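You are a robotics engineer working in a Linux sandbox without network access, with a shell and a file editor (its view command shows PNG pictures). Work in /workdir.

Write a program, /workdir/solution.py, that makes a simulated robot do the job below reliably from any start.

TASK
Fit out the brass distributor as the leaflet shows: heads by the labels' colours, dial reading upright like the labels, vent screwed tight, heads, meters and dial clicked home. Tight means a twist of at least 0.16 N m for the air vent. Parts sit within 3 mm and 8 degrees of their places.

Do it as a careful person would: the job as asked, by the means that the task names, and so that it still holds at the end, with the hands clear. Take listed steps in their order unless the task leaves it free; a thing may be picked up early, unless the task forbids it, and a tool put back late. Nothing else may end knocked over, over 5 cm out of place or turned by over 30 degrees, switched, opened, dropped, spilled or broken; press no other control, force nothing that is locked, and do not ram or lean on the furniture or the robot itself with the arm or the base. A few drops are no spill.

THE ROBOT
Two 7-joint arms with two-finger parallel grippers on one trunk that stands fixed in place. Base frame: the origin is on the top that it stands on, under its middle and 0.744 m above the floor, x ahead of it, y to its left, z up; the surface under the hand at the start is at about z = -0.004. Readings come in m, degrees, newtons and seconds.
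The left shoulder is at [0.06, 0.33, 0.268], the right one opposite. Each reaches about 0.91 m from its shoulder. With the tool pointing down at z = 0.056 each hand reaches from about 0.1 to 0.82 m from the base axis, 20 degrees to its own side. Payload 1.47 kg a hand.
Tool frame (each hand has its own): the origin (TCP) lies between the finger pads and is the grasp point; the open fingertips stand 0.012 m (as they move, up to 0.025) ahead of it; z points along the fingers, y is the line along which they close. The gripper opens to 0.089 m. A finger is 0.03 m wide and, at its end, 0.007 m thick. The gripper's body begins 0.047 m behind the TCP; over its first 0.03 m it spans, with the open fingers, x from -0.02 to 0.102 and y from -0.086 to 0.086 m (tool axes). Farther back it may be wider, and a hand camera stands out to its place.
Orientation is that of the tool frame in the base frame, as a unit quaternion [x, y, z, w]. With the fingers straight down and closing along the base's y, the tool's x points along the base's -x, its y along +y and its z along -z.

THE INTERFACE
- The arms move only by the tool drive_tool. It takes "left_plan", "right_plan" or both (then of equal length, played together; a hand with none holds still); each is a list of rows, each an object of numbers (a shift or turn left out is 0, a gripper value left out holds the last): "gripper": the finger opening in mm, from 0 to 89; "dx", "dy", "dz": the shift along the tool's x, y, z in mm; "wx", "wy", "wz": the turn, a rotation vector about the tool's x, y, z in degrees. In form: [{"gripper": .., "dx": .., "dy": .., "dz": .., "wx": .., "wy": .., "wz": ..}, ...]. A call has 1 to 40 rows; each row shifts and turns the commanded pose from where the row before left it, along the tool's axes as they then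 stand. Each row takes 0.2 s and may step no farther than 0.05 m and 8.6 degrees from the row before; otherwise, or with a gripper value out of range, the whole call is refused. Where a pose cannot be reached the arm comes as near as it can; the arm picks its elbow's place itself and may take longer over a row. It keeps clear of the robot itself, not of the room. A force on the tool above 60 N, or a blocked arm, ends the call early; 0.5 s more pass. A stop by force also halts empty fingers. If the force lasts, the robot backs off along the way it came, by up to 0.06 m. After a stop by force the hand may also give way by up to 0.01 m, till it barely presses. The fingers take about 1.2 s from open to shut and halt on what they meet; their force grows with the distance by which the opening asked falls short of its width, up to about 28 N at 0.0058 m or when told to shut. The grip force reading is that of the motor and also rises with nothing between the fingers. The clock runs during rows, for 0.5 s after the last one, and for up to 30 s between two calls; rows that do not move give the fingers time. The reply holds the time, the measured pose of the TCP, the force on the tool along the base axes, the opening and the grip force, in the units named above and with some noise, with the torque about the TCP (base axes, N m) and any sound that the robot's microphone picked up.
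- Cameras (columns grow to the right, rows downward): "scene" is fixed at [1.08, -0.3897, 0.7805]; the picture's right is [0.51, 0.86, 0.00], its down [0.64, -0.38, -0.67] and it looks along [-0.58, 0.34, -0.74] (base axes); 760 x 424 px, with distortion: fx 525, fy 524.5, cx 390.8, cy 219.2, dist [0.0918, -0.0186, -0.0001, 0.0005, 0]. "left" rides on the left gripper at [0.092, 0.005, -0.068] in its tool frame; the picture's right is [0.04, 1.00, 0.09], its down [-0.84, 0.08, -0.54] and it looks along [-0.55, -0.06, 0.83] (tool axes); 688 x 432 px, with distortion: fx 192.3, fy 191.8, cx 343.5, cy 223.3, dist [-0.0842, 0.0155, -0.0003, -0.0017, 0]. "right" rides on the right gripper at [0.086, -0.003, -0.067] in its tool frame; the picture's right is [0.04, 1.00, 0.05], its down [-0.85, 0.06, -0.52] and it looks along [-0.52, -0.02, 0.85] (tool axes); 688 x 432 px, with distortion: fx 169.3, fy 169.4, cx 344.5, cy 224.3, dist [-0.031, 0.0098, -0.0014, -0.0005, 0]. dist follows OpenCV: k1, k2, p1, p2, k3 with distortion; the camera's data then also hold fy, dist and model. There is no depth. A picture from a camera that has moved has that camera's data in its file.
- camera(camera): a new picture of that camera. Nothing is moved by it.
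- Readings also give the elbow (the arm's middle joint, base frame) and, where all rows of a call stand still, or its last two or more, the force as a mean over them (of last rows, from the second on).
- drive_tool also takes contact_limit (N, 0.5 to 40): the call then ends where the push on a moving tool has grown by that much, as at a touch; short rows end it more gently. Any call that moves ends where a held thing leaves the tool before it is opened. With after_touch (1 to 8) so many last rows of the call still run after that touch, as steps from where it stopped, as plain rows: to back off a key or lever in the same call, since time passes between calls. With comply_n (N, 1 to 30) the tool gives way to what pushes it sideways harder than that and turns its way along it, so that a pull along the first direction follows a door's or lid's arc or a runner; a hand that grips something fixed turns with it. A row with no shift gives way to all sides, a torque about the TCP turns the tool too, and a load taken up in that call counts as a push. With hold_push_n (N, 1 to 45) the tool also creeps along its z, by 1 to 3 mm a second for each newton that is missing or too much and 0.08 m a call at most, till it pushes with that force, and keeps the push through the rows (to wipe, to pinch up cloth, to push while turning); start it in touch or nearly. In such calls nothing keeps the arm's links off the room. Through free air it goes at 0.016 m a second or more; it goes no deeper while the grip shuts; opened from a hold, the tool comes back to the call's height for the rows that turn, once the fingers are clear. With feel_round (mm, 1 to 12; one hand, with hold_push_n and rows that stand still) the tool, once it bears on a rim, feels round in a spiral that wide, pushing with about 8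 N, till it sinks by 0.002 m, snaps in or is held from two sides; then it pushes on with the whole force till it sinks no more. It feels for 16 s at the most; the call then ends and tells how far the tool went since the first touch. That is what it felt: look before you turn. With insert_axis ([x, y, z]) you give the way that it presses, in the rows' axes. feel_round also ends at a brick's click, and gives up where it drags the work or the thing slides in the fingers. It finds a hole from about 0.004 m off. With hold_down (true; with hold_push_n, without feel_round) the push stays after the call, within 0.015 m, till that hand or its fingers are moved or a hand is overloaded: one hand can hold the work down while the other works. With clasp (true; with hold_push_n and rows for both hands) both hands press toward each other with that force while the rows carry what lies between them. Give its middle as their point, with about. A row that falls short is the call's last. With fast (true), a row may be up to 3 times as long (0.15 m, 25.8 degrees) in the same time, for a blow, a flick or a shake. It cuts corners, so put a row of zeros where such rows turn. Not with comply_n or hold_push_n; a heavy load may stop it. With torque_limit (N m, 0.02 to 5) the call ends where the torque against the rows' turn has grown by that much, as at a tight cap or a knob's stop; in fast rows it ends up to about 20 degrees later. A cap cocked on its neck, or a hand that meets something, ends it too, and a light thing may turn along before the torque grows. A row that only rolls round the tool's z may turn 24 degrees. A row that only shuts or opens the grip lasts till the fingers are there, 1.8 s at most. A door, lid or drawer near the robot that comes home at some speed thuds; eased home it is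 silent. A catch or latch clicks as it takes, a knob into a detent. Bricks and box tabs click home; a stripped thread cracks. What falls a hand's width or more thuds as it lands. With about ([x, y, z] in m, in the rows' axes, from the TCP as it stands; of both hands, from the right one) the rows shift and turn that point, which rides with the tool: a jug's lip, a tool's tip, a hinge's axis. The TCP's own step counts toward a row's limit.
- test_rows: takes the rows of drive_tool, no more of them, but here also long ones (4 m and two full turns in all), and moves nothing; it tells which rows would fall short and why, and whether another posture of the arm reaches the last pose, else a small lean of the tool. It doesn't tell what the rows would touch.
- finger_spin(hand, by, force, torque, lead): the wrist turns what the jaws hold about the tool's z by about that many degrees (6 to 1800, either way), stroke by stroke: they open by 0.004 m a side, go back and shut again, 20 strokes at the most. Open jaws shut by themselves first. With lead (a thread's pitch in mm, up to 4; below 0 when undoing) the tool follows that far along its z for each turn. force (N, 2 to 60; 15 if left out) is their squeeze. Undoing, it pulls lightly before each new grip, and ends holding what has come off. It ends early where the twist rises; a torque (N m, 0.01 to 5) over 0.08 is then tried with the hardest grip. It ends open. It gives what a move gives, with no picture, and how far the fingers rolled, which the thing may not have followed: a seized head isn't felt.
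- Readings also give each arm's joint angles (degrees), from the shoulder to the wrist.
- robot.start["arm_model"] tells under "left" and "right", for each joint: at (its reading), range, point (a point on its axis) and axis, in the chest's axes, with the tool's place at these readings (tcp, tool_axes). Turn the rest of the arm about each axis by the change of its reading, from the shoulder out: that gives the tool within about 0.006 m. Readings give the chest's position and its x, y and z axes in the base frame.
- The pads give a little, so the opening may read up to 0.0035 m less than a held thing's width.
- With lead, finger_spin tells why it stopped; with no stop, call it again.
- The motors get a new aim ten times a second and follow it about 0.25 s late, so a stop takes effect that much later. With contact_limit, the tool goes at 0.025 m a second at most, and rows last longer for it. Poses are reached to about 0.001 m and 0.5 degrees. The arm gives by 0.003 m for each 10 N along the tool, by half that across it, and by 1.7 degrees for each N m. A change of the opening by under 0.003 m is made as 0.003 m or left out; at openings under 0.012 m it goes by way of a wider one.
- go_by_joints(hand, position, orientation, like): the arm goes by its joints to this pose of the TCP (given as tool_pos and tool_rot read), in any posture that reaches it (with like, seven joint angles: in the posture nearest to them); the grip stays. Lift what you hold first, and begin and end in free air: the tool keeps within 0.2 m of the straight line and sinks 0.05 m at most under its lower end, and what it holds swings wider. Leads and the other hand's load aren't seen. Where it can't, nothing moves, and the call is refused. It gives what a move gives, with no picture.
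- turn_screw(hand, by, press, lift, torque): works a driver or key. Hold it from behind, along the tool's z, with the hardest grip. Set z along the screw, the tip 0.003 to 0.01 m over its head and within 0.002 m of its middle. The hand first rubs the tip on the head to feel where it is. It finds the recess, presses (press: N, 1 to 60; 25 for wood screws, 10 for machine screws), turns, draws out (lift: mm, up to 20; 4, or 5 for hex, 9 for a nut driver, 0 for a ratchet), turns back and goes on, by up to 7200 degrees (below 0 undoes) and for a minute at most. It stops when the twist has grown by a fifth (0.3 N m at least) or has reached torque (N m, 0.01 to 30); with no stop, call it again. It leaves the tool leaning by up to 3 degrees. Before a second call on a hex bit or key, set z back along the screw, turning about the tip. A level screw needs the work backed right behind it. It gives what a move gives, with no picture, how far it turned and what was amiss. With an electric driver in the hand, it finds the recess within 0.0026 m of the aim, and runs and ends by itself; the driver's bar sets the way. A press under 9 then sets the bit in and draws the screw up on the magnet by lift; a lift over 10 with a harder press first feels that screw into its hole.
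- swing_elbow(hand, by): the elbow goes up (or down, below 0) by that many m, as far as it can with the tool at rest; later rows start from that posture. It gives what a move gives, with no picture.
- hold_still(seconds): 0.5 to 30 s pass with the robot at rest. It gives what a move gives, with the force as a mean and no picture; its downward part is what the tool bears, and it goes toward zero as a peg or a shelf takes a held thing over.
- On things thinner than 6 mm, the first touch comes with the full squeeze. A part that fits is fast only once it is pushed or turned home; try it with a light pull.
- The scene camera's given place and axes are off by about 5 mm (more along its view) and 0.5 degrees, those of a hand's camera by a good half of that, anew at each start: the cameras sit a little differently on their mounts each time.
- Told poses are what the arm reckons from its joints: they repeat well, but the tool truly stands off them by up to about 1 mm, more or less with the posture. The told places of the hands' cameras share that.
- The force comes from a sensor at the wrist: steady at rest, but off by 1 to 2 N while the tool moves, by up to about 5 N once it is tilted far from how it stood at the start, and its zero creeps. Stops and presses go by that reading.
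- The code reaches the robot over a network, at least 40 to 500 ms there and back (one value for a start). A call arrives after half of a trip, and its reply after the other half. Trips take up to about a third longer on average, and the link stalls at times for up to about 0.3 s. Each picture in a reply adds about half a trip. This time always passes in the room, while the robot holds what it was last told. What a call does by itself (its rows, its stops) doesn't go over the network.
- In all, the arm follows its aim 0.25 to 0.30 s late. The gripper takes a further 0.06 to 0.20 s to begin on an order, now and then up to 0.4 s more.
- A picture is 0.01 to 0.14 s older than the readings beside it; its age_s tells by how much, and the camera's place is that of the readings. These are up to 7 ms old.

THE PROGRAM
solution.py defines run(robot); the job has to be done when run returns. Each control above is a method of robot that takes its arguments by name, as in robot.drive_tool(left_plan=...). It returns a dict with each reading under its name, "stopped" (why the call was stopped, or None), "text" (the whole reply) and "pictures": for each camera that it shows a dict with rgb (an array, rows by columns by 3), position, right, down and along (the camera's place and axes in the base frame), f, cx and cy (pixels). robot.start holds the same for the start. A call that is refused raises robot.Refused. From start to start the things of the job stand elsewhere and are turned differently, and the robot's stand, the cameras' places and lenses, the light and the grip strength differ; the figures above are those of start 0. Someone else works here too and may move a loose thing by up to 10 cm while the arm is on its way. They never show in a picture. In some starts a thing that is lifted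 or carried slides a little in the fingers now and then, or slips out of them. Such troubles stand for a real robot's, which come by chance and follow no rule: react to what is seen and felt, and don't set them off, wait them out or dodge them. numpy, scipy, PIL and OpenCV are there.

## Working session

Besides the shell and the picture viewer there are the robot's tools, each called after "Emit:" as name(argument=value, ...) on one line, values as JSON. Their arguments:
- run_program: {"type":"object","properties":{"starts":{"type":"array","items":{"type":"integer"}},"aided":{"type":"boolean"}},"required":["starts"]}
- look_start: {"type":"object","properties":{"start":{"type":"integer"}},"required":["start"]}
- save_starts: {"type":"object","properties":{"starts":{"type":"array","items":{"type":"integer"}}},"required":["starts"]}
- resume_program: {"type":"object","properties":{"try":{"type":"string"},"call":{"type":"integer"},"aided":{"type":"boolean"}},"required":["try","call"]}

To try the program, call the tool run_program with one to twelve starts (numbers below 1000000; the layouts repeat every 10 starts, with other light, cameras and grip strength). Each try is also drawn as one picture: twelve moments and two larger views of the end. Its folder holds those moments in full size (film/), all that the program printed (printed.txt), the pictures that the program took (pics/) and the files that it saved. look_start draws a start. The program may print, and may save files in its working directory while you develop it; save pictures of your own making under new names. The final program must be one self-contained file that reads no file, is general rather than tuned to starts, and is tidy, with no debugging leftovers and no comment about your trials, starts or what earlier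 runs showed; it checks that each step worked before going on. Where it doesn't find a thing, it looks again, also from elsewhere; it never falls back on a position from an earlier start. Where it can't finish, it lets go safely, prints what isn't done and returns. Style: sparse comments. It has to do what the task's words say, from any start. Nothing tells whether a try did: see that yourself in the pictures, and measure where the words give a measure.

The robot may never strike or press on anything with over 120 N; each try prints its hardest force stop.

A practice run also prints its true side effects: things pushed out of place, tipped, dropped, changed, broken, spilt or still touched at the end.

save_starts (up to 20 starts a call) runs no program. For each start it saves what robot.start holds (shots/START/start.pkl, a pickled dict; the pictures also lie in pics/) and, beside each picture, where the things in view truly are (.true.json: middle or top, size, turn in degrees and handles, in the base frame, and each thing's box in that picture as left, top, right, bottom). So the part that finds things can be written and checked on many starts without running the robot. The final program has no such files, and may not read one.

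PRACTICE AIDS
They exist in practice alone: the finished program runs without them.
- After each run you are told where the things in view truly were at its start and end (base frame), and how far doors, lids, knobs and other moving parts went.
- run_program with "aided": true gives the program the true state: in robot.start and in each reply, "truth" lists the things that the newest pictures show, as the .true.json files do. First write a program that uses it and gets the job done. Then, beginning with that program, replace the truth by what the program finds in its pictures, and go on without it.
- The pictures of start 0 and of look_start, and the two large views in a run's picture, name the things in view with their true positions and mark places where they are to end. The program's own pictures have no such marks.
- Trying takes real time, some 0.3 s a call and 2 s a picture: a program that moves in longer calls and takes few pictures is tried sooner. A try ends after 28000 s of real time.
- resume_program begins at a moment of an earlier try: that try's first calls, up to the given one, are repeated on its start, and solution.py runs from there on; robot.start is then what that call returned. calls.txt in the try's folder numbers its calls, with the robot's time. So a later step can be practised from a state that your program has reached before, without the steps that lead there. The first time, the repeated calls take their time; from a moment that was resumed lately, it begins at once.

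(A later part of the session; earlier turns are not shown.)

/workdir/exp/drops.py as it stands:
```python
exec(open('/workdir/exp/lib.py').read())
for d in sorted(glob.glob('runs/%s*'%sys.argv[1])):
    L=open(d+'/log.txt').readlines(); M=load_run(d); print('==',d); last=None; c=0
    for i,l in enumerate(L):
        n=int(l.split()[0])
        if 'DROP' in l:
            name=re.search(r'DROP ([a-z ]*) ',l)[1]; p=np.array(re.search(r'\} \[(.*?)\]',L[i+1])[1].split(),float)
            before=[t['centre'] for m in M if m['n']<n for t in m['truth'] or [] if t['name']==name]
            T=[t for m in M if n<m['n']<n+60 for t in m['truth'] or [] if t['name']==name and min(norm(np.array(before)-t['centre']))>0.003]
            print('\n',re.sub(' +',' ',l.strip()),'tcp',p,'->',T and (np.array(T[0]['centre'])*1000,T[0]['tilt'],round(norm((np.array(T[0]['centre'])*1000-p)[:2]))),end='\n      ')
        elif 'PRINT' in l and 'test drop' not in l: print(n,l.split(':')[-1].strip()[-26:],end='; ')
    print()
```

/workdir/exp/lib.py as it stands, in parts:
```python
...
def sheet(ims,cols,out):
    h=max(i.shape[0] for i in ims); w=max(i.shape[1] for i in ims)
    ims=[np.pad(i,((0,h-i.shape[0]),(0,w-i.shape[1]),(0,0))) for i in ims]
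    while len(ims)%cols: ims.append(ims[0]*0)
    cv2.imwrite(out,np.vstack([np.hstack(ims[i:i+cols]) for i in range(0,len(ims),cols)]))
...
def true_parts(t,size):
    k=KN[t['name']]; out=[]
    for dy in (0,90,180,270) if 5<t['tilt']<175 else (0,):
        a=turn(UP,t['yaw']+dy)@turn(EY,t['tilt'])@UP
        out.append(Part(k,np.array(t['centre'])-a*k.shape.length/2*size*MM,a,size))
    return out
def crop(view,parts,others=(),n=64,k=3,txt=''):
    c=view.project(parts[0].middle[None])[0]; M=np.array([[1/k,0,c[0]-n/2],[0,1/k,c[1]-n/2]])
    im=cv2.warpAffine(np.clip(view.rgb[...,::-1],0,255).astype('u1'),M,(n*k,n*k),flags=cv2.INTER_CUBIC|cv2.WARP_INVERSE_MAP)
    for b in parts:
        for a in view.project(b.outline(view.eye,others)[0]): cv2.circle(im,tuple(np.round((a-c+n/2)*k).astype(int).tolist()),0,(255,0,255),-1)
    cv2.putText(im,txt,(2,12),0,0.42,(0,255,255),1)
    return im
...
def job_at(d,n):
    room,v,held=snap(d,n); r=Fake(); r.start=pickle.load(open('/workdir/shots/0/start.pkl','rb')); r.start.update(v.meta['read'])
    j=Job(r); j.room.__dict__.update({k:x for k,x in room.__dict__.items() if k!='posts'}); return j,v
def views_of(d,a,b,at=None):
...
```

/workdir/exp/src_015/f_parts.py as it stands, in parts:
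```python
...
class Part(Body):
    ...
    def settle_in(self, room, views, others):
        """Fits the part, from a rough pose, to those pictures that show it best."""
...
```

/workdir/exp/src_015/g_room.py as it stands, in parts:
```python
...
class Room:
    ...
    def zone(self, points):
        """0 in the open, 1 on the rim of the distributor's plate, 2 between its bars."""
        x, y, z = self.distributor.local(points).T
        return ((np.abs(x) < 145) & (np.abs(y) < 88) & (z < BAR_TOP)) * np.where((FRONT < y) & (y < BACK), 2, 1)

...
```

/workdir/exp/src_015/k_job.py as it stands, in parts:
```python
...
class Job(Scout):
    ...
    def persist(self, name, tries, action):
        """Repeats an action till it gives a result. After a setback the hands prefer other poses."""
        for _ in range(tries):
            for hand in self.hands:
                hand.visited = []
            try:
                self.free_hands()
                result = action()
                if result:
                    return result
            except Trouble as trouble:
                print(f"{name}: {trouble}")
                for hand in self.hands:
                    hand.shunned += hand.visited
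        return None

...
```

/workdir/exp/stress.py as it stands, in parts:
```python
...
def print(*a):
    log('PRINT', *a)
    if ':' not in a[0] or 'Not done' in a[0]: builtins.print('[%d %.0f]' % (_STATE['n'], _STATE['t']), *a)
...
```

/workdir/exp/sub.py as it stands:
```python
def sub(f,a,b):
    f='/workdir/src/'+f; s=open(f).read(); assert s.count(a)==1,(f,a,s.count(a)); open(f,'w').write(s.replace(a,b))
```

Emit:
run_program(starts=[60,61,62,63,65,66,67,68], aided=true)

```text
start 60: the program ran to its end; ended at 2518 s after 1271 calls; force stops 0; side effects: none; picture: runs/015_start60/film.png
truly, at the start (base frame, m): brass distributor middle [0.496, -0.067, 0.036], turned -81.0 degrees; valve insert middle [0.643, -0.298, 0.022], turned -136.0 degrees; valve insert middle [0.666, -0.381, 0.022], turned 61.0 degrees; valve insert middle [0.559, -0.318, 0.022], turned 129.0 degrees; red valve head middle [0.6, 0.101, 0.022], turned -46.0 degrees; flow meter middle [0.517, -0.27, 0.014], turned -24.0 degrees; green valve head middle [0.472, 0.168, 0.022], turned -158.0 degrees; flow meter middle [0.447, -0.355, 0.014], turned -174.0 degrees; blue valve head middle [0.602, 0.224, 0.018], turned 50.0 degrees; flow meter middle [0.464, -0.404, 0.014], turned 44.0 degrees; air vent middle [0.393, 0.103, 0.019], turned 30.0 degrees; temperature dial middle [0.381, 0.248, 0.02], turned -167.0 degrees; distributor parts board middle [0.51, -0.076, 0.011], turned 98.0 degrees; distributor leaflet middle [0.214, -0.027, 0.129], turned 106.0 degrees
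truly, at the end (base frame, m): brass distributor middle [0.497, -0.067, 0.036], turned -81.0 degrees; red valve head middle [0.452, 0.02, 0.071], turned 148.0 degrees; flow meter middle [0.531, 0.032, 0.078], turned 27.0 degrees; green valve head middle [0.461, -0.04, 0.071], turned -17.0 degrees; flow meter middle [0.54, -0.028, 0.078], turned -118.0 degrees; blue valve head middle [0.471, -0.1, 0.071], turned 1.0 degrees; flow meter middle [0.549, -0.088, 0.078], turned -71.0 degrees; air vent middle [0.559, -0.153, 0.073], turned -108.0 degrees; temperature dial middle [0.481, -0.165, 0.066], turned -81.0 degrees
[1271 2517] The distributor is fitted out.

start 61: the program ran to its end; ended at 820 s after 396 calls; force stops 0; side effects: none; picture: runs/015_start61/film.png
truly, at the start (base frame, m): brass distributor middle [0.505, 0.083, 0.04], turned 88.0 degrees; valve insert middle [0.502, -0.228, 0.025], turned 15.0 degrees; valve insert middle [0.567, -0.204, 0.025], turned 126.0 degrees; valve insert middle [0.635, -0.183, 0.016], turned 3.0 degrees; red valve head middle [0.617, 0.314, 0.025], turned 46.0 degrees; flow meter middle [0.462, -0.095, 0.017], turned -27.0 degrees; green valve head middle [0.687, 0.387, 0.022], turned 16.0 degrees; flow meter middle [0.404, -0.133, 0.017], turned -173.0 degrees; blue valve head middle [0.521, 0.55, 0.016], turned -54.0 degrees; flow meter middle [0.455, -0.271, 0.017], turned -126.0 degrees; air vent middle [0.428, 0.282, 0.022], turned 33.0 degrees; temperature dial middle [0.46, 0.43, 0.023], turned 74.0 degrees; distributor parts board middle [0.503, 0.079, 0.013], turned 88.0 degrees; distributor leaflet middle [0.196, 0.017, 0.13], turned 89.0 degrees
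truly, at the end (base frame, m): brass distributor middle [0.505, 0.083, 0.04], turned 88.0 degrees; valve insert middle [0.502, -0.231, 0.025], turned 14.0 degrees; valve insert middle [0.567, -0.204, 0.025], turned 126.0 degrees; valve insert middle [0.635, -0.183, 0.016], turned 3.0 degrees; red valve head middle [0.617, 0.314, 0.025], turned 46.0 degrees; flow meter middle [0.465, -0.093, 0.017], turned -9.0 degrees; green valve head middle [0.687, 0.387, 0.022], turned 16.0 degrees; flow meter middle [0.399, -0.145, 0.037], turned -110.0 degrees; blue valve head middle [0.521, 0.55, 0.016], turned -54.0 degrees; flow meter middle [0.455, -0.271, 0.017], turned -127.0 degrees; air vent middle [0.457, 0.185, 0.079], turned -10.0 degrees; temperature dial middle [0.459, 0.43, 0.023], turned 74.0 degrees
[396 820] Not done: flow meter, flow meter, flow meter, valve insert, valve insert, valve insert, red valve head, green valve head, blue valve head, temperature dial

start 62: the program ran to its end; ended at 1348 s after 788 calls; force stops 0; side effects: none; picture: runs/015_start62/film.png
truly, at the start (base frame, m): brass distributor middle [0.471, 0.072, 0.037], turned -178.0 degrees; valve insert middle [0.481, -0.184, 0.024], turned -62.0 degrees; valve insert middle [0.472, -0.118, 0.024], turned -94.0 degrees; valve insert middle [0.459, -0.243, 0.024], turned -4.0 degrees; red valve head middle [0.627, 0.183, 0.021], turned 3.0 degrees; flow meter middle [0.377, -0.125, 0.016], turned 132.0 degrees; green valve head middle [0.54, 0.332, 0.024], turned 89.0 degrees; flow meter middle [0.421, -0.155, 0.037], turned 87.0 degrees; blue valve head middle [0.69, 0.387, 0.015], turned -5.0 degrees; flow meter middle [0.411, -0.238, 0.016], turned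 108.0 degrees; air vent middle [0.441, 0.266, 0.021], turned -57.0 degrees; temperature dial middle [0.444, 0.39, 0.024], turned 87.0 degrees; distributor leaflet middle [0.194, 0.049, 0.13], turned 84.0 degrees; distributor parts board middle [0.486, 0.093, 0.012], turned 87.0 degrees
truly, at the end (base frame, m): brass distributor middle [0.471, 0.072, 0.037], turned -178.0 degrees; red valve head middle [0.564, 0.107, 0.073], turned -59.0 degrees; flow meter middle [0.505, 0.024, 0.079], turned -18.0 degrees; green valve head middle [0.502, 0.105, 0.072], turned -162.0 degrees; flow meter middle [0.567, 0.026, 0.08], turned 89.0 degrees; blue valve head middle [0.441, 0.102, 0.071], turned 129.0 degrees; flow meter middle [0.443, 0.022, 0.079], turned -25.0 degrees; air vent middle [0.377, 0.02, 0.073], turned -95.0 degrees; temperature dial middle [0.375, 0.1, 0.065], turned -179.0 degrees
[788 1348] The distributor is fitted out.

start 63: the program ran to its end; ended at 838 s after 475 calls; force stops 0; side effects: hm vent was dropped, not set down; picture: runs/015_start63/film.png
truly, at the start (base frame, m): brass distributor middle [0.503, -0.034, 0.033], turned -171.0 degrees; valve insert middle [0.622, -0.252, 0.0], turned -93.0 degrees; valve insert middle [0.422, -0.331, 0.018], turned 70.0 degrees; valve insert middle [0.425, -0.404, 0.009], turned -180.0 degrees; red valve head middle [0.645, 0.177, 0.018], turned 154.0 degrees; flow meter middle [0.44, -0.176, 0.009], turned -33.0 degrees; green valve head middle [0.58, 0.229, 0.018], turned 39.0 degrees; flow meter middle [0.387, -0.186, 0.009], turned -50.0 degrees; blue valve head middle [0.75, 0.246, 0.009], turned -72.0 degrees; flow meter middle [0.38, -0.268, 0.009], turned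 -133.0 degrees; air vent middle [0.501, 0.179, 0.015], turned 23.0 degrees; temperature dial middle [0.513, 0.351, 0.016], turned 82.0 degrees; distributor leaflet middle [0.195, 0.045, 0.123], turned 84.0 degrees; distributor parts board middle [0.501, 0.001, 0.006], turned 81.0 degrees
truly, at the end (base frame, m): brass distributor middle [0.503, -0.034, 0.033], turned -171.0 degrees; valve insert middle [0.622, -0.252, 0.0], turned -93.0 degrees; valve insert middle [0.422, -0.331, 0.018], turned 70.0 degrees; valve insert middle [0.425, -0.404, 0.009], turned -180.0 degrees; red valve head middle [0.645, 0.177, 0.018], turned 154.0 degrees; flow meter middle [0.44, -0.176, 0.01], turned -33.0 degrees; green valve head middle [0.602, 0.249, 0.018], turned 43.0 degrees; flow meter middle [0.387, -0.186, 0.01], turned -51.0 degrees; blue valve head middle [0.75, 0.246, 0.009], turned -72.0 degrees; flow meter middle [0.38, -0.268, 0.01], turned -133.0 degrees; air vent middle [0.432, 0.14, 0.026], turned -42.0 degrees; temperature dial middle [0.513, 0.351, 0.016], turned 82.0 degrees
[475 838] Not done: air vent, flow meter, flow meter, flow meter, valve insert, valve insert, valve insert, red valve head, green valve head, blue valve head, temperature dial

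start 65: the program ran to its end; ended at 2189 s after 984 calls; force stops 0; side effects: hm valve1 on the floor; picture: runs/015_start65/film.png
truly, at the start (base frame, m): brass distributor middle [0.517, -0.116, 0.031], turned 176.0 degrees; valve insert middle [0.661, -0.314, 0.017], turned -156.0 degrees; valve insert middle [0.589, -0.413, 0.017], turned 61.0 degrees; valve insert middle [0.665, -0.482, 0.008], turned 59.0 degrees; red valve head middle [0.506, 0.077, 0.017], turned -74.0 degrees; flow meter middle [0.494, -0.266, 0.008], turned 92.0 degrees; green valve head middle [0.527, 0.212, 0.017], turned 22.0 degrees; flow meter middle [0.457, -0.313, 0.008], turned 49.0 degrees; blue valve head middle [0.63, 0.238, 0.013], turned -10.0 degrees; flow meter middle [0.547, -0.454, 0.008], turned -64.0 degrees; air vent middle [0.408, 0.103, 0.014], turned 54.0 degrees; temperature dial middle [0.378, 0.221, 0.015], turned -38.0 degrees; distributor parts board middle [0.516, -0.096, 0.005], turned 100.0 degrees; distributor leaflet middle [0.222, -0.162, 0.123], turned 103.0 degrees
truly, at the end (base frame, m): brass distributor middle [0.517, -0.116, 0.031], turned 177.0 degrees; valve insert middle [0.614, -0.089, 0.061], turned -159.0 degrees; valve insert middle [0.941, 0.218, -0.74], turned 157.0 degrees; valve insert middle [0.551, -0.086, 0.061], turned 54.0 degrees; red valve head middle [0.506, 0.077, 0.017], turned -74.0 degrees; flow meter middle [0.547, -0.167, 0.074], turned -14.0 degrees; green valve head middle [0.527, 0.212, 0.017], turned 22.0 degrees; flow meter middle [0.485, -0.163, 0.073], turned 142.0 degrees; blue valve head middle [0.63, 0.238, 0.013], turned -10.0 degrees; flow meter middle [0.609, -0.17, 0.074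], turned 112.0 degrees; air vent middle [0.419, -0.159, 0.068], turned 90.0 degrees; temperature dial middle [0.378, 0.221, 0.015], turned -38.0 degrees
[984 2189] Not done: valve insert, red valve head, green valve head, blue valve head, temperature dial

start 66: the program ran to its end; ended at 850 s after 431 calls; force stops 0; side effects: none; picture: runs/015_start66/film.png
truly, at the start (base frame, m): brass distributor middle [0.487, 0.04, 0.032], turned -167.0 degrees; valve insert middle [0.584, -0.312, 0.002], turned 5.0 degrees; valve insert middle [0.591, -0.226, 0.019], turned -100.0 degrees; valve insert middle [0.633, -0.206, 0.019], turned 90.0 degrees; red valve head middle [0.525, 0.203, 0.019], turned 66.0 degrees; flow meter middle [0.466, -0.101, 0.032], turned 89.0 degrees; green valve head middle [0.533, 0.302, 0.019], turned 145.0 degrees; flow meter middle [0.455, -0.134, 0.011], turned -28.0 degrees; blue valve head middle [0.586, 0.418, 0.024], turned 89.0 degrees; flow meter middle [0.427, -0.204, 0.011], turned -132.0 degrees; air vent middle [0.427, 0.198, 0.016], turned -54.0 degrees; temperature dial middle [0.47, 0.288, 0.017], turned -128.0 degrees; distributor parts board middle [0.522, 0.087, 0.007], turned 89.0 degrees; distributor leaflet middle [0.184, -0.015, 0.125], turned 91.0 degrees
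truly, at the end (base frame, m): brass distributor middle [0.485, 0.04, 0.032], turned -167.0 degrees; valve insert middle [0.584, -0.312, 0.002], turned 5.0 degrees; valve insert middle [0.591, -0.226, 0.019], turned -100.0 degrees; valve insert middle [0.633, -0.206, 0.019], turned 90.0 degrees; red valve head middle [0.525, 0.203, 0.019], turned 66.0 degrees; flow meter middle [0.587, 0.014, 0.076], turned 87.0 degrees; green valve head middle [0.533, 0.302, 0.019], turned 145.0 degrees; flow meter middle [0.45, -0.134, 0.011], turned 74.0 degrees; blue valve head middle [0.586, 0.418, 0.024], turned 89.0 degrees; flow meter middle [0.529, -0.127, 0.03], turned -176.0 degrees; air vent middle [0.403, -0.028, 0.067], turned 46.0 degrees; temperature dial middle [0.47, 0.288, 0.017], turned -128.0 degrees
[431 850] Not done: flow meter, flow meter, valve insert, valve insert, valve insert, red valve head, green valve head, blue valve head, temperature dial

start 67: the program ran to its end; ended at 1714 s after 979 calls; force stops 0; side effects: none; picture: runs/015_start67/film.png
truly, at the start (base frame, m): brass distributor middle [0.473, 0.046, 0.033], turned -179.0 degrees; valve insert middle [0.67, -0.287, 0.02], turned -36.0 degrees; valve insert middle [0.624, -0.235, 0.02], turned -135.0 degrees; valve insert middle [0.632, -0.149, 0.02], turned 176.0 degrees; red valve head middle [0.53, 0.205, 0.02], turned 75.0 degrees; flow meter middle [0.431, -0.124, 0.011], turned 10.0 degrees; green valve head middle [0.499, 0.331, 0.02], turned 7.0 degrees; flow meter middle [0.454, -0.213, 0.011], turned 11.0 degrees; blue valve head middle [0.516, 0.425, 0.02], turned -59.0 degrees; flow meter middle [0.477, -0.277, 0.011], turned 42.0 degrees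; air vent middle [0.391, 0.265, 0.017], turned 33.0 degrees; temperature dial middle [0.369, 0.334, 0.018], turned 175.0 degrees; distributor leaflet middle [0.17, -0.027, 0.125], turned 105.0 degrees; distributor parts board middle [0.498, 0.071, 0.007], turned 99.0 degrees
truly, at the end (base frame, m): brass distributor middle [0.473, 0.046, 0.033], turned -179.0 degrees; red valve head middle [0.571, 0.081, 0.071], turned -140.0 degrees; flow meter middle [0.507, -0.005, 0.078], turned 140.0 degrees; green valve head middle [0.506, 0.08, 0.07], turned 47.0 degrees; flow meter middle [0.572, -0.004, 0.079], turned -67.0 degrees; blue valve head middle [0.442, 0.079, 0.069], turned 30.0 degrees; flow meter middle [0.443, -0.006, 0.077], turned -86.0 degrees; air vent middle [0.373, -0.007, 0.07], turned -93.0 degrees; temperature dial middle [0.372, 0.078, 0.063], turned -179.0 degrees
[979 1714] The distributor is fitted out.

start 68: the program ran to its end; ended at 2590 s after 1190 calls; force stops 0; side effects: hm valve0 on the floor; picture: runs/015_start68/film.png
truly, at the start (base frame, m): brass distributor middle [0.456, 0.094, 0.034], turned 175.0 degrees; valve insert middle [0.572, -0.157, 0.019], turned 167.0 degrees; valve insert middle [0.676, -0.201, 0.002], turned -77.0 degrees; valve insert middle [0.577, -0.044, 0.019], turned -170.0 degrees; red valve head middle [0.549, 0.274, 0.011], turned 18.0 degrees; flow meter middle [0.428, -0.065, 0.011], turned 84.0 degrees; green valve head middle [0.438, 0.372, 0.025], turned 104.0 degrees; flow meter middle [0.422, -0.113, 0.011], turned 23.0 degrees; blue valve head middle [0.49, 0.419, 0.019], turned -54.0 degrees; flow meter middle [0.501, -0.221, 0.011], turned -7.0 degrees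; air vent middle [0.329, 0.299, 0.017], turned -26.0 degrees; temperature dial middle [0.289, 0.374, 0.014], turned 85.0 degrees; distributor parts board middle [0.447, 0.102, 0.008], turned 104.0 degrees; distributor leaflet middle [0.196, 0.013, 0.126], turned 103.0 degrees
truly, at the end (base frame, m): brass distributor middle [0.457, 0.094, 0.034], turned 175.0 degrees; valve insert middle [0.492, 0.122, 0.063], turned 162.0 degrees; valve insert middle [0.553, 0.117, 0.063], turned -175.0 degrees; red valve head middle [0.549, 0.274, 0.011], turned 18.0 degrees; flow meter middle [0.485, 0.043, 0.076], turned -36.0 degrees; green valve head middle [0.439, 0.372, 0.025], turned 104.0 degrees; flow meter middle [0.424, 0.048, 0.076], turned -15.0 degrees; blue valve head middle [0.491, 0.419, 0.019], turned -54.0 degrees; flow meter middle [0.546, 0.038, 0.076], turned -52.0 degrees; air vent middle [0.358, 0.054, 0.07], turned -54.0 degrees; temperature dial middle [0.29, 0.374, 0.014], turned 85.0 degrees; distributor leaflet middle [0.202, 0.009, 0.126], turned 102.0 degrees
[1190 2590] Not done: valve insert, red valve head, green valve head, blue valve head, temperature dial, hands clear
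```

```bash
cd /workdir && python3 - <<'E'
import sys; sys.path.insert(0,'exp')
from sub import sub
sub('k_job.py','''            except Trouble as trouble:
                print(f"{name}: {trouble}")''','''            except (Trouble, ValueError) as trouble:
                print(f"{name}: {trouble}")''')
E
export OMP_NUM_THREADS=1 OPENBLAS_NUM_THREADS=1; python3 exp/drops.py 015
```

```text
== runs/015_start60
175 se is now the measured one; 184  is no longer where it was; 
 222 545.1 DROP flow meter [241.34 -0.8 60.92] tcp [ 551.2 -310.9   87.4] -> (array([ 486., -290.,   14.]), 96, 68)
      234  is no longer where it was; 
 251 607.6 DROP flow meter [-195.93 -66.27 51.29] tcp [426.7  93.2  78.8] -> (array([431.,  99.,  14.]), 96, 7)
      
 341 786.6 DROP flow meter [-105.09 50.69 108.88] tcp [529.7  42.2 136.7] -> (array([548., 248.,  14.]), 96, 207)
      359  is no longer where it was; 
 504 1102.9 DROP flow meter [289. -62.68 61.14] tcp [ 466.1 -370.1   84.3] -> (array([ 469., -366.,   14.]), 96, 5)
      516  is no longer where it was; 
 577 1241.4 DROP flow meter [140.72 33.08 160.64] tcp [ 550.6 -201.9  187.8] -> (array([ 558., -253.,   14.]), 96, 52)
      589  is no longer where it was; 
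 733 1538.8 DROP flow meter [320.95 -42.55 50.21] tcp [ 521.5 -404.3   79. ] -> (array([ 470., -573.,    6.]), 96, 176)
      751  is no longer where it was; 
 984 1990.3 DROP red valve head [-257.62 90.92 70.99] tcp [555.8 210.8  86.7] -> (array([527., 159.,  22.]), 90, 59)
      996  is no longer where it was; 1125 se is now the measured one; 1271 distributor is fitted out.; 
== runs/015_start61

 174 407.7 DROP flow meter [-181.62 11.65 94.92] tcp [ 485.3 -108.1  129.7] -> (array([465., -93.,  17.]), 96, 25)
      186  is no longer where it was; 
 201 460.6 DROP flow meter [-242.11 6.45 56.18] tcp [ 466.5 -187.7   86.6] -> (array([ 492., -194.,   17.]), 96, 26)
      213  is no longer where it was; 
 232 520.2 DROP flow meter [-247.46 1.34 51.73] tcp [ 492.6 -171.4   78.2] -> (array([ 492., -182.,   17.]), 96, 11)
      246  is no longer where it was; 
 328 697.0 DROP flow meter [-235.74 128.1 47.16] tcp [ 370.  -144.6   87.3] -> (array([ 388., -251.,   17.]), 96, 108)
      348  is no longer where it was; 396 lve head, temperature dial; 
== runs/015_start62

 74 146.0 DROP air vent [ 11.16 -166.86 61.87] tcp [456.7 233.6  81.8] -> (array([450., 263.,  21.]), 90, 30)
      89  is no longer where it was; 
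 109 205.5 DROP air vent [ 28.18 -162.49 67.26] tcp [435.4 235.6  90.4] -> (array([419., 237.,  21.]), 90, 16)
      123  is no longer where it was; 
 237 514.6 DROP flow meter [ 7.55 135.6 55.02] tcp [480.4 -65.6  77.9] -> (array([477., -66.,  16.]), 96, 3)
      252  is no longer where it was; 
 300 611.2 DROP flow meter [-19.89 101.8 101.05] tcp [493.4 -29.6 129.6] -> (array([494., -30.,  35.]), 0, 1)
      788 distributor is fitted out.; 
== runs/015_start63

 71 139.3 DROP air vent [ -28.73 -202.07 69.68] tcp [499.2 181.9  88.7] -> (array([593., 192.,  15.]), 90, 94)
      89  is no longer where it was; 130 none is to be seen; 172 none is to be seen; 212 none is to be seen; 254 none is to be seen; 296 none is to be seen; 338 none is to be seen; 380 none is to be seen; 
 439 783.2 DROP air vent [ -31.59 -254.98 93.6 ] tcp [487.7 214.9 105.1] -> (array([466., 203.,  15.]), 90, 25)
      451  is no longer where it was; 
 468 827.0 DROP air vent [ 44.22 -182.66 81.05] tcp [439.  156.   93.7] -> []
      475 lve head, temperature dial; 
== runs/015_start65

 246 607.4 DROP flow meter [ 28.89 185.43 57.05] tcp [ 466.8 -289.2   76.8] -> (array([ 450., -310.,    9.]), 96, 27)
      261  is no longer where it was; 
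 346 778.9 DROP valve insert [-109.65 36.39 148.12] tcp [ 626.  -159.5  178.3] -> (array([ 941.,  218., -740.]), 82, 492)
      364  is no longer where it was; 520  is no longer where it was; 576  is no longer where it was; 614 none is to be seen; 671  is no longer where it was; 721  is no longer where it was; 777  is no longer where it was; 831  is no longer where it was; 889  is no longer where it was; 941  is no longer where it was; 984 era can't be brought there; 984 era can't be brought there; 984 era can't be brought there; 984 lve head, temperature dial; 
== runs/015_start66

 189 462.5 DROP flow meter [-29.06 92.44 103.66] tcp [534.1 -45.  127.5] -> (array([535., -45.,  30.]), 0, 1)
      
 214 496.4 DROP flow meter [-32.03 75.24 114.34] tcp [532.3 -26.2 137.5] -> (array([ 450., -134.,   11.]), 96, 136)
      226  is no longer where it was; 
 270 582.9 DROP flow meter [ -2.32 183.78 86.79] tcp [ 528.7 -140.3  111.3] -> (array([ 544., -214.,   11.]), 96, 75)
      284  is no longer where it was; 
 366 742.9 DROP flow meter [112.94 192.1 70.86] tcp [ 425.7 -173.9   99.6] -> (array([ 408., -136.,   11.]), 96, 42)
      380  is no longer where it was; 
 424 838.9 DROP flow meter [ -4.86 172.41 87.19] tcp [ 524.8 -149.3  109.5] -> []
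      431 lve head, temperature dial; 
== runs/015_start67

 70 139.1 DROP air vent [ 121. -193.63 45.04] tcp [349.6 255.   57.4] -> (array([221., 210.,   8.]), 90, 136)
      82  is no longer where it was; 
 250 534.2 DROP flow meter [ 49.97 -90.35 113.82] tcp [434.1 142.4 147.6] -> (array([482., 142.,  11.]), 96, 48)
      262  is no longer where it was; 
 463 864.7 DROP valve insert [-95.51 55.14 158.71] tcp [572.3 -12.3 199.3] -> (array([ 682., -216.,    2.]), 82, 231)
      481  is no longer where it was; 
 539 1011.5 DROP valve insert [-34.73 -31.81 139.64] tcp [506.7  78.8 177.1] -> (array([434., 183.,  11.]), 82, 127)
      557  is no longer where it was; 634 se is now the measured one; 649  is no longer where it was; 885 se is now the measured one; 900  is no longer where it was; 
 915 1616.2 DROP blue valve head [ -53.89 -186.65 84.51] tcp [526.3 245.7 102.7] -> (array([523., 256.,  25.]), 0, 11)
      979 distributor is fitted out.; 
== runs/015_start68

 91 190.4 DROP air vent [ 141.79 -302.46 61.65] tcp [347.4 420.9  76.2] -> (array([339., 421.,  27.]), 0, 8)
      96 se is now the measured one; 
 113 227.8 DROP air vent [ 64.01 -77.22 119.23] tcp [399.  176.3 135.4] -> (array([392., 223.,  17.]), 90, 47)
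      125  is no longer where it was; 
 163 312.3 DROP air vent [ 75.31 -137.25 85.33] tcp [393.  238.1 100.4] -> (array([358.,  54., 103.]), 0, 187)
      
 470 982.1 DROP valve insert [-134.63 70.17 105.29] tcp [585.8  11.7 136.5] -> (array([ 785.,  -15., -737.]), 82, 201)
      492  is no longer where it was; 
 619 1295.5 DROP valve insert [-148.4 295.26 53.89] tcp [ 580.4 -212.    73.6] -> (array([ 589., -207.,   11.]), 82, 10)
      679  is no longer where it was; 732  is no longer where it was; 847 ips can't be brought there; 854 era can't be brought there; 870 ips can't be brought there; 886 ips can't be brought there; 902  is no longer where it was; 958  is no longer where it was; 970  is no longer where it was; 1023  is no longer where it was; 1078  is no longer where it was; 1131  is no longer where it was; 1187  is no longer where it was; 1188 the arm finds no free way; 1189 the arm finds no free way; 1190 the arm finds no free way; 1190 the arm finds no free way; 1190 the arm finds no free way; 1190 perature dial, hands clear; 
```

```bash
cd /workdir && cat exp/lib.py exp/show.py lg.sh; ./lg.sh 015_start63 66 135 200 | grep -v " dt \| go " ; ./lg.sh 015_start68 1170 1190 220
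```

```text
import glob,pickle,json,time,sys,os
for f in sorted(glob.glob('/workdir/src/*.py')): exec(compile(open(f).read(),f,'exec'))
np.set_printoptions(suppress=True,precision=3,linewidth=170)
def overlay(view,bodies,k=2,others=()):
    im=cv2.resize(np.clip(view.rgb[...,::-1]*(0.6+0.4*view.free[...,None]),0,255).astype('u1'),None,fx=k,fy=k,interpolation=cv2.INTER_CUBIC)
    for b in bodies:
        P,_=b.outline(view.eye,[o for o in others if o is not b])
        for a in view.project(P): cv2.circle(im,tuple(np.round((a+0.5)*k-0.5).astype(int).tolist()),0 if k<2 else 1,(255,0,255),-1)
    return im
def sheet(ims,cols,out):
    h=max(i.shape[0] for i in ims); w=max(i.shape[1] for i in ims)
    ims=[np.pad(i,((0,h-i.shape[0]),(0,w-i.shape[1]),(0,0))) for i in ims]
    while len(ims)%cols: ims.append(ims[0]*0)
    cv2.imwrite(out,np.vstack([np.hstack(ims[i:i+cols]) for i in range(0,len(ims),cols)]))
def load_run(d,upto=None):
    M=pickle.load(open(d+'/meta.pkl','rb')); F=sorted(glob.glob(d+'/pics/*.png'),key=lambda f:int(os.path.basename(f).split('_')[0]))
    F0=[f for f in F if os.path.basename(f).startswith('000_')]; F=F[len(F0):]; k=0
    for m in M:
        if m['n']==0: m['file']=d+'/pics/000_%s.png'%m['name']
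        else: m['file']=F[k] if k<len(F) else None; k+=1
    return M
def mkview(m,mounts):
    v=View(m['name'],dict(m,rgb=cv2.imread(m['file'])[...,::-1]),mounts[m['name']]); v.meta=m; r=m['read']
    for h in HANDS:
        if h==v.name or m['n']==0:
            p,R=np.array(r[h+'_tool_pos']),Rotation.from_quat(r[h+'_tool_rot']).as_matrix()
            for pts,_ in gripper_pieces(round(max(0,r[h+'_finger_gap'])*1000))[:9]: v.cover(pts@R.T+p)
    return v
def truth_all(M):
    T=[]
    for m in M:
        for t in m['truth'] or []:
            if not any(u['name']==t['name'] and norm(np.array(u['centre'])-t['centre'])<0.012 for u in T): T.append(t)
    return T
KN={k.name:k for k in KINDS}
def load_cal(d):
    c=pickle.load(open(d+'/cal.pkl','rb')); M=load_run(d); V=[mkview(m,c['mounts']) for m in M]
    room=Room(); room.distributor=Body(DISTRIBUTOR,*c['D']); room.board=Body(BOARD,*c['B']); room.leaflet=Body(LEAFLET,*c['L'])
    return room,V,truth_all(M)
def true_parts(t,size):
    k=KN[t['name']]; out=[]
    for dy in (0,90,180,270) if 5<t['tilt']<175 else (0,):
        a=turn(UP,t['yaw']+dy)@turn(EY,t['tilt'])@UP
        out.append(Part(k,np.array(t['centre'])-a*k.shape.length/2*size*MM,a,size))
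    return out
def crop(view,parts,others=(),n=64,k=3,txt=''):
    c=view.project(parts[0].middle[None])[0]; M=np.array([[1/k,0,c[0]-n/2],[0,1/k,c[1]-n/2]])
    im=cv2.warpAffine(np.clip(view.rgb[...,::-1],0,255).astype('u1'),M,(n*k,n*k),flags=cv2.INTER_CUBIC|cv2.WARP_INVERSE_MAP)
    for b in parts:
        for a in view.project(b.outline(view.eye,others)[0]): cv2.circle(im,tuple(np.round((a-c+n/2)*k).astype(int).tolist()),0,(255,0,255),-1)
    cv2.putText(im,txt,(2,12),0,0.42,(0,255,255),1)
    return im
class Fake: pass
def load_room(d):
    c=pickle.load(open(d+'/cal.pkl','rb'))
    room=Room(); room.distributor=Body(DISTRIBUTOR,*c['D']); room.board=B=Body(BOARD,*c['B']); room.leaflet=Body(LEAFLET,*c['L'])
    room.parts=[Part(KN[n],p,a,B.size) for n,p,a in pickle.load(open(d+'/parts.pkl','rb'))]
    r=Fake(); r.start=pickle.load(open('/workdir/shots/0/start.pkl','rb'))
    return room,{h:Arm(r,h,room,r.start) for h in HANDS}
def topmap(room,txt='',res=0.0018):
    xs,ys=np.arange(0,0.86,res),np.arange(-0.6,0.55,res); P=grid(xs,ys); im=np.zeros((len(P),3),'u1')+60
    for z in np.arange(-0.004,0.07,0.004)+room.board.p[2]:
        for b,c in [(room.board,(150,190,210) if z<room.board.p[2] else (30,30,30)),(room.distributor,(40,130+z*1500,160+z*1000)),(Body(LEAFLET_STAND,room.leaflet.p,room.leaflet.R),(255,255,255))]+[(p,(200,100,100)) for p in room.parts]:
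            im[b.distance(P+UP*(z-0.0005),0.001)<0]=c
    im=im.reshape(len(xs),len(ys),3); px=lambda p:(int((p[1]-ys[0])/res),int(p[0]/res))
    for i,p in enumerate(room.parts): cv2.putText(im,p.kind.name[0]+str(i),px(p.world(UP*p.shape.length)),0,0.4,(0,0,255),1)
    cv2.line(im,px(room.leaflet.world((-210,297,0))),px(room.leaflet.world((210,297,0))),(255,255,255))
    for s in (-1,1): cv2.circle(im,px((0.06,0.33*s)),30,(255,255,255))
    cv2.putText(im,txt,(5,20),0,0.7,(0,255,255),2)
    return im
def snap(d,n):
    d='/workdir/runs/'+d; S=[s for s in pickle.load(open(d+'/snap.pkl','rb')) if s['n']<=n][-1]; m=[m for m in load_run(d) if m['n']==S['n']][0]
    room=Room(); room.distributor=Body(DISTRIBUTOR,*S['D']); room.board=B=Body(BOARD,*S['B']); room.leaflet=Body(LEAFLET,*S['L'])
    for k,p,R,f,sc in S['parts']:
        q=Part(KN[k],p,UP,B.size); q.R,q.fitted,q.score=R,f,sc; room.parts.append(q)
    v=mkview(m,{S['name']:S['mount']}); v.wood=S['wood']; r=m['read']
    v.tp,v.tR=np.array(r[v.name+'_tool_pos']),Rotation.from_quat(r[v.name+'_tool_rot']).as_matrix(); held=None
    if S['held']: held=Part(KN[S['held'][0]],v.tp+v.tR@S['held'][1],UP,B.size); held.R=v.tR@S['held'][2]
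    return room,v,held
def job_at(d,n):
    room,v,held=snap(d,n); r=Fake(); r.start=pickle.load(open('/workdir/shots/0/start.pkl','rb')); r.start.update(v.meta['read'])
    j=Job(r); j.room.__dict__.update({k:x for k,x in room.__dict__.items() if k!='posts'}); return j,v
def views_of(d,a,b,at=None):
    S=pickle.load(open('/workdir/runs/'+d+'/snap.pkl','rb')); M={m['n']:m for m in load_run('/workdir/runs/'+d)}
    mounts={h:[s['mount'] for s in S if s['name']==h][-1] for h in HANDS}; V=[]
    for s in S:
        if a<=s['n']<=b and mounts[s['name']].any():
            m=M[s['n']]; v=View(m['name'],dict(m,rgb=cv2.imread(m['file'])[...,::-1]),mounts[m['name']]); v.meta=m; r=m['read']; h=v.name
            p,R=np.array(r[h+'_tool_pos']),Rotation.from_quat(r[h+'_tool_rot']).as_matrix()
            for pts,_ in gripper_pieces(round(max(0,r[h+'_finger_gap'])*1000))[:-2]: v.cover(pts@R.T+p,3)
            v.wood=s['wood']; V.append(v)
    return V
exec(open('/workdir/exp/lib.py').read())
ims=[]; d=None
for a in sys.argv[1:]:
    if 'start' in a: d=a; continue
    room,v,held=snap(d,int(a)); bs=room.solids()+([held] if held else [])
    im=overlay(v,bs,2,[b for b in bs if b is not room.board])[100:760,330:1050].copy(); cv2.putText(im,d[-8:]+' '+a,(5,20),0,0.6,(0,255,255),2); ims.append(im)
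sheet(ims,min(len(ims),2 if len(ims)<5 else 3),'v/a.png')
#!/bin/bash
awk -v a=$2 -v b=$3 '$1>=a && $1<=b' runs/$1/log.txt | sed -E "s/ +/ /g; s/contact_limit/cl/; s/'stopped': //; s/, 'stopped in row[^}]*//; s/\[ /[/g; s/ \]/]/g; s/d: \[-?0(.0)?, -?0(.0)?, -?0(.0)?\]//" | cut -c1-${4:-260}
 71 139.3 DROP air vent [-28.73 -202.07 69.68]
 74 143.8 PRINT air vent: test drop
 80 151.6 cam left
 83 154.3 cam left
 86 159.5 cam left
 89 163.5 cam left
 89 163.5 PRINT air vent: the air vent is no longer where it was
 94 175.2 cam right
 97 179.2 cam right
 100 184.4 cam right
 103 187.2 cam right
 106 191.6 cam right
 109 195.4 cam right
 115 203.9 cam left
 118 208.3 cam left
 121 214.2 cam left
 124 217.7 cam left
 127 221.7 cam left
 130 227.8 cam left
 130 227.8 PARTS red 0.74 gree 0.68 blue 0.72 flow 0.54 flow 0.51 flow 0.45 temp 0.65 valv 0.54 valv 0.49 valv 0.40
 130 227.8 PRINT air vent: none is to be seen
1170 2519.7 dt l {} [394.1 210.5 173.8] F [-1.0, 0.7, -1.1] gap 80.0 
1171 2519.7 cam left
1171 2519.7 PARTS red 0.71 gree 0.65 blue 0.71 temp 0.56 valv 0.28
1172 2552.6 go l {q: [-42, -36, 0, 164, -6, 56, -126], dq: 0} [232.7 510. 135.1] F [-1.3, 0.5, -0.8] gap 80.0 
1173 2554.9 go l {q: [-106, -46, -6, 173, 9, 69, -144], dq: 4} [46.2 490. 111.9] F [-0.9, 0.9, -1.2] gap 80.0 
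1174 2556.0 dt l {} [46.7 490.5 112.] F [-1.0, 0.5, -1.1] gap 80.0 
1175 2556.0 cam left
1176 2557.6 go l {q: [-106, -46, -6, 173, 9, 69, -144], dq: 4} [46.7 490.5 111.9] F [-0.9, 0.7, -1.0] gap 80.0 
1177 2558.7 dt l {} [46.7 490.5 112.] F [-1.0, 0.6, -1.0] gap 80.0 
1178 2558.7 cam left
1179 2564.0 go l {q: [-106, -45, -5, 122, 11, 117, -144], dq: 0} [46.5 490. 411.8] F [-1.1, 0.0, -0.9] gap 80.0 
1180 2567.5 go l {q: [5, -45, -4, 123, 13, 115, -139], dq: 0} [221.9 270.2 411.5] F [-1.0, 0.0, -1.0] gap 80.0 
1181 2570.7 go l {q: [116, -46, -3, 124, 16, 113, -133], dq: 1} [-69.9 198.9 411.6] F [-1.4, -0.1, -1.1] gap 80.0 
1182 2572.8 go l {q: [118, -44, -2, 173, 17, 64, -133], dq: 0} [-69.6 198.7 111.9] F [-1.3, -0.3, -1.2] gap 80.0 
1183 2573.8 dt l {} [-69.6 198.6 112.] F [-1.3, -0.1, -1.3] gap 80.0 
1184 2573.8 cam left
1185 2575.4 go l {q: [118, -45, -2, 173, 17, 64, -133], dq: 0} [-69.6 198.6 112.] F [-1.4, -0.3, -1.1] gap 80.0 
1186 2576.5 dt l {} [-69.6 198.6 112.] F [-1.4, -0.1, -1.1] gap 80.0 
1187 2576.5 cam left
1187 2576.5 PRINT valve insert: the valve insert is no longer where it was
1188 2584.6 dt l {cl: 5.0, d: [10.2, -0.1, -28.2]} [-69.6 199.1 141.9] F [-1.4, 0.3, -1.3] gap 80.0 
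1188 2584.6 PRINT valve insert: the arm finds no free way
1189 2587.3 dt l {cl: 5.0, d: [10.2, -0.1, -28.2]} [-69.8 199. 171.3] F [-1.7, 0.4, -1.5] gap 80.0 
1189 2587.3 PRINT withdrawing: the arm finds no free way
1190 2590.1 dt l {cl: 5.0, d: [10.2, -0.1, -28.2]} [-69.9 198.9 200.7] F [-1.2, 0.0, -1.0] gap 80.0 
1190 2590.1 PRINT withdrawing: the arm finds no free way
1190 2590.1 PRINT withdrawing: the arm finds no free way
1190 2590.1 PRINT withdrawing: the arm finds no free way
1190 2590.1 PRINT Not done: valve insert, red valve head, green valve head, blue valve head, temperature dial, hands clear
1190 2590.1 END cpu 777.83 real 2768.78 MB 459
```

```bash
cd /workdir && export OMP_NUM_THREADS=1 OPENBLAS_NUM_THREADS=1; cat > exp/t24.py <<'E'
exec(open('/workdir/exp/lib.py').read())
d='015_start63'
job,v=job_at(d,130); room=job.room
V=views_of(d,80,130)
t=[t for v in V for t in v.meta['truth'] or [] if t['name']=='air vent'][-1]; print(t)
P=true_parts(t,room.board.size)
for p in P:
    p.settle_in(room,V[4:],room.parts); print(p.score, room.zone(p.middle), [v.meta['n'] for v in p.views])
p=max(P,key=lambda p:p.score)
sheet([crop(v,[p]+room.parts,n=110,k=3,txt=str(v.meta['n'])) for v in V if v.name=='left'],5,'v/a.png')
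E
python3 exp/t24.py
```

```text
{'name': 'air vent', 'centre': [0.593, 0.192, 0.015], 'size': [0.031, 0.031, 0.053], 'yaw': 27.0, 'tilt': 90, 'foot_top_z': [-0.004, 0.034]}
0.07705138897548226 0 [118, 115, 106, 124, 121]
0.6051478500952975 0 [118, 115, 106, 124, 121]
0.09486618545737059 0 [118, 115, 106, 124, 121]
0.4286501930770715 0 [118, 115, 106, 124, 121]
```

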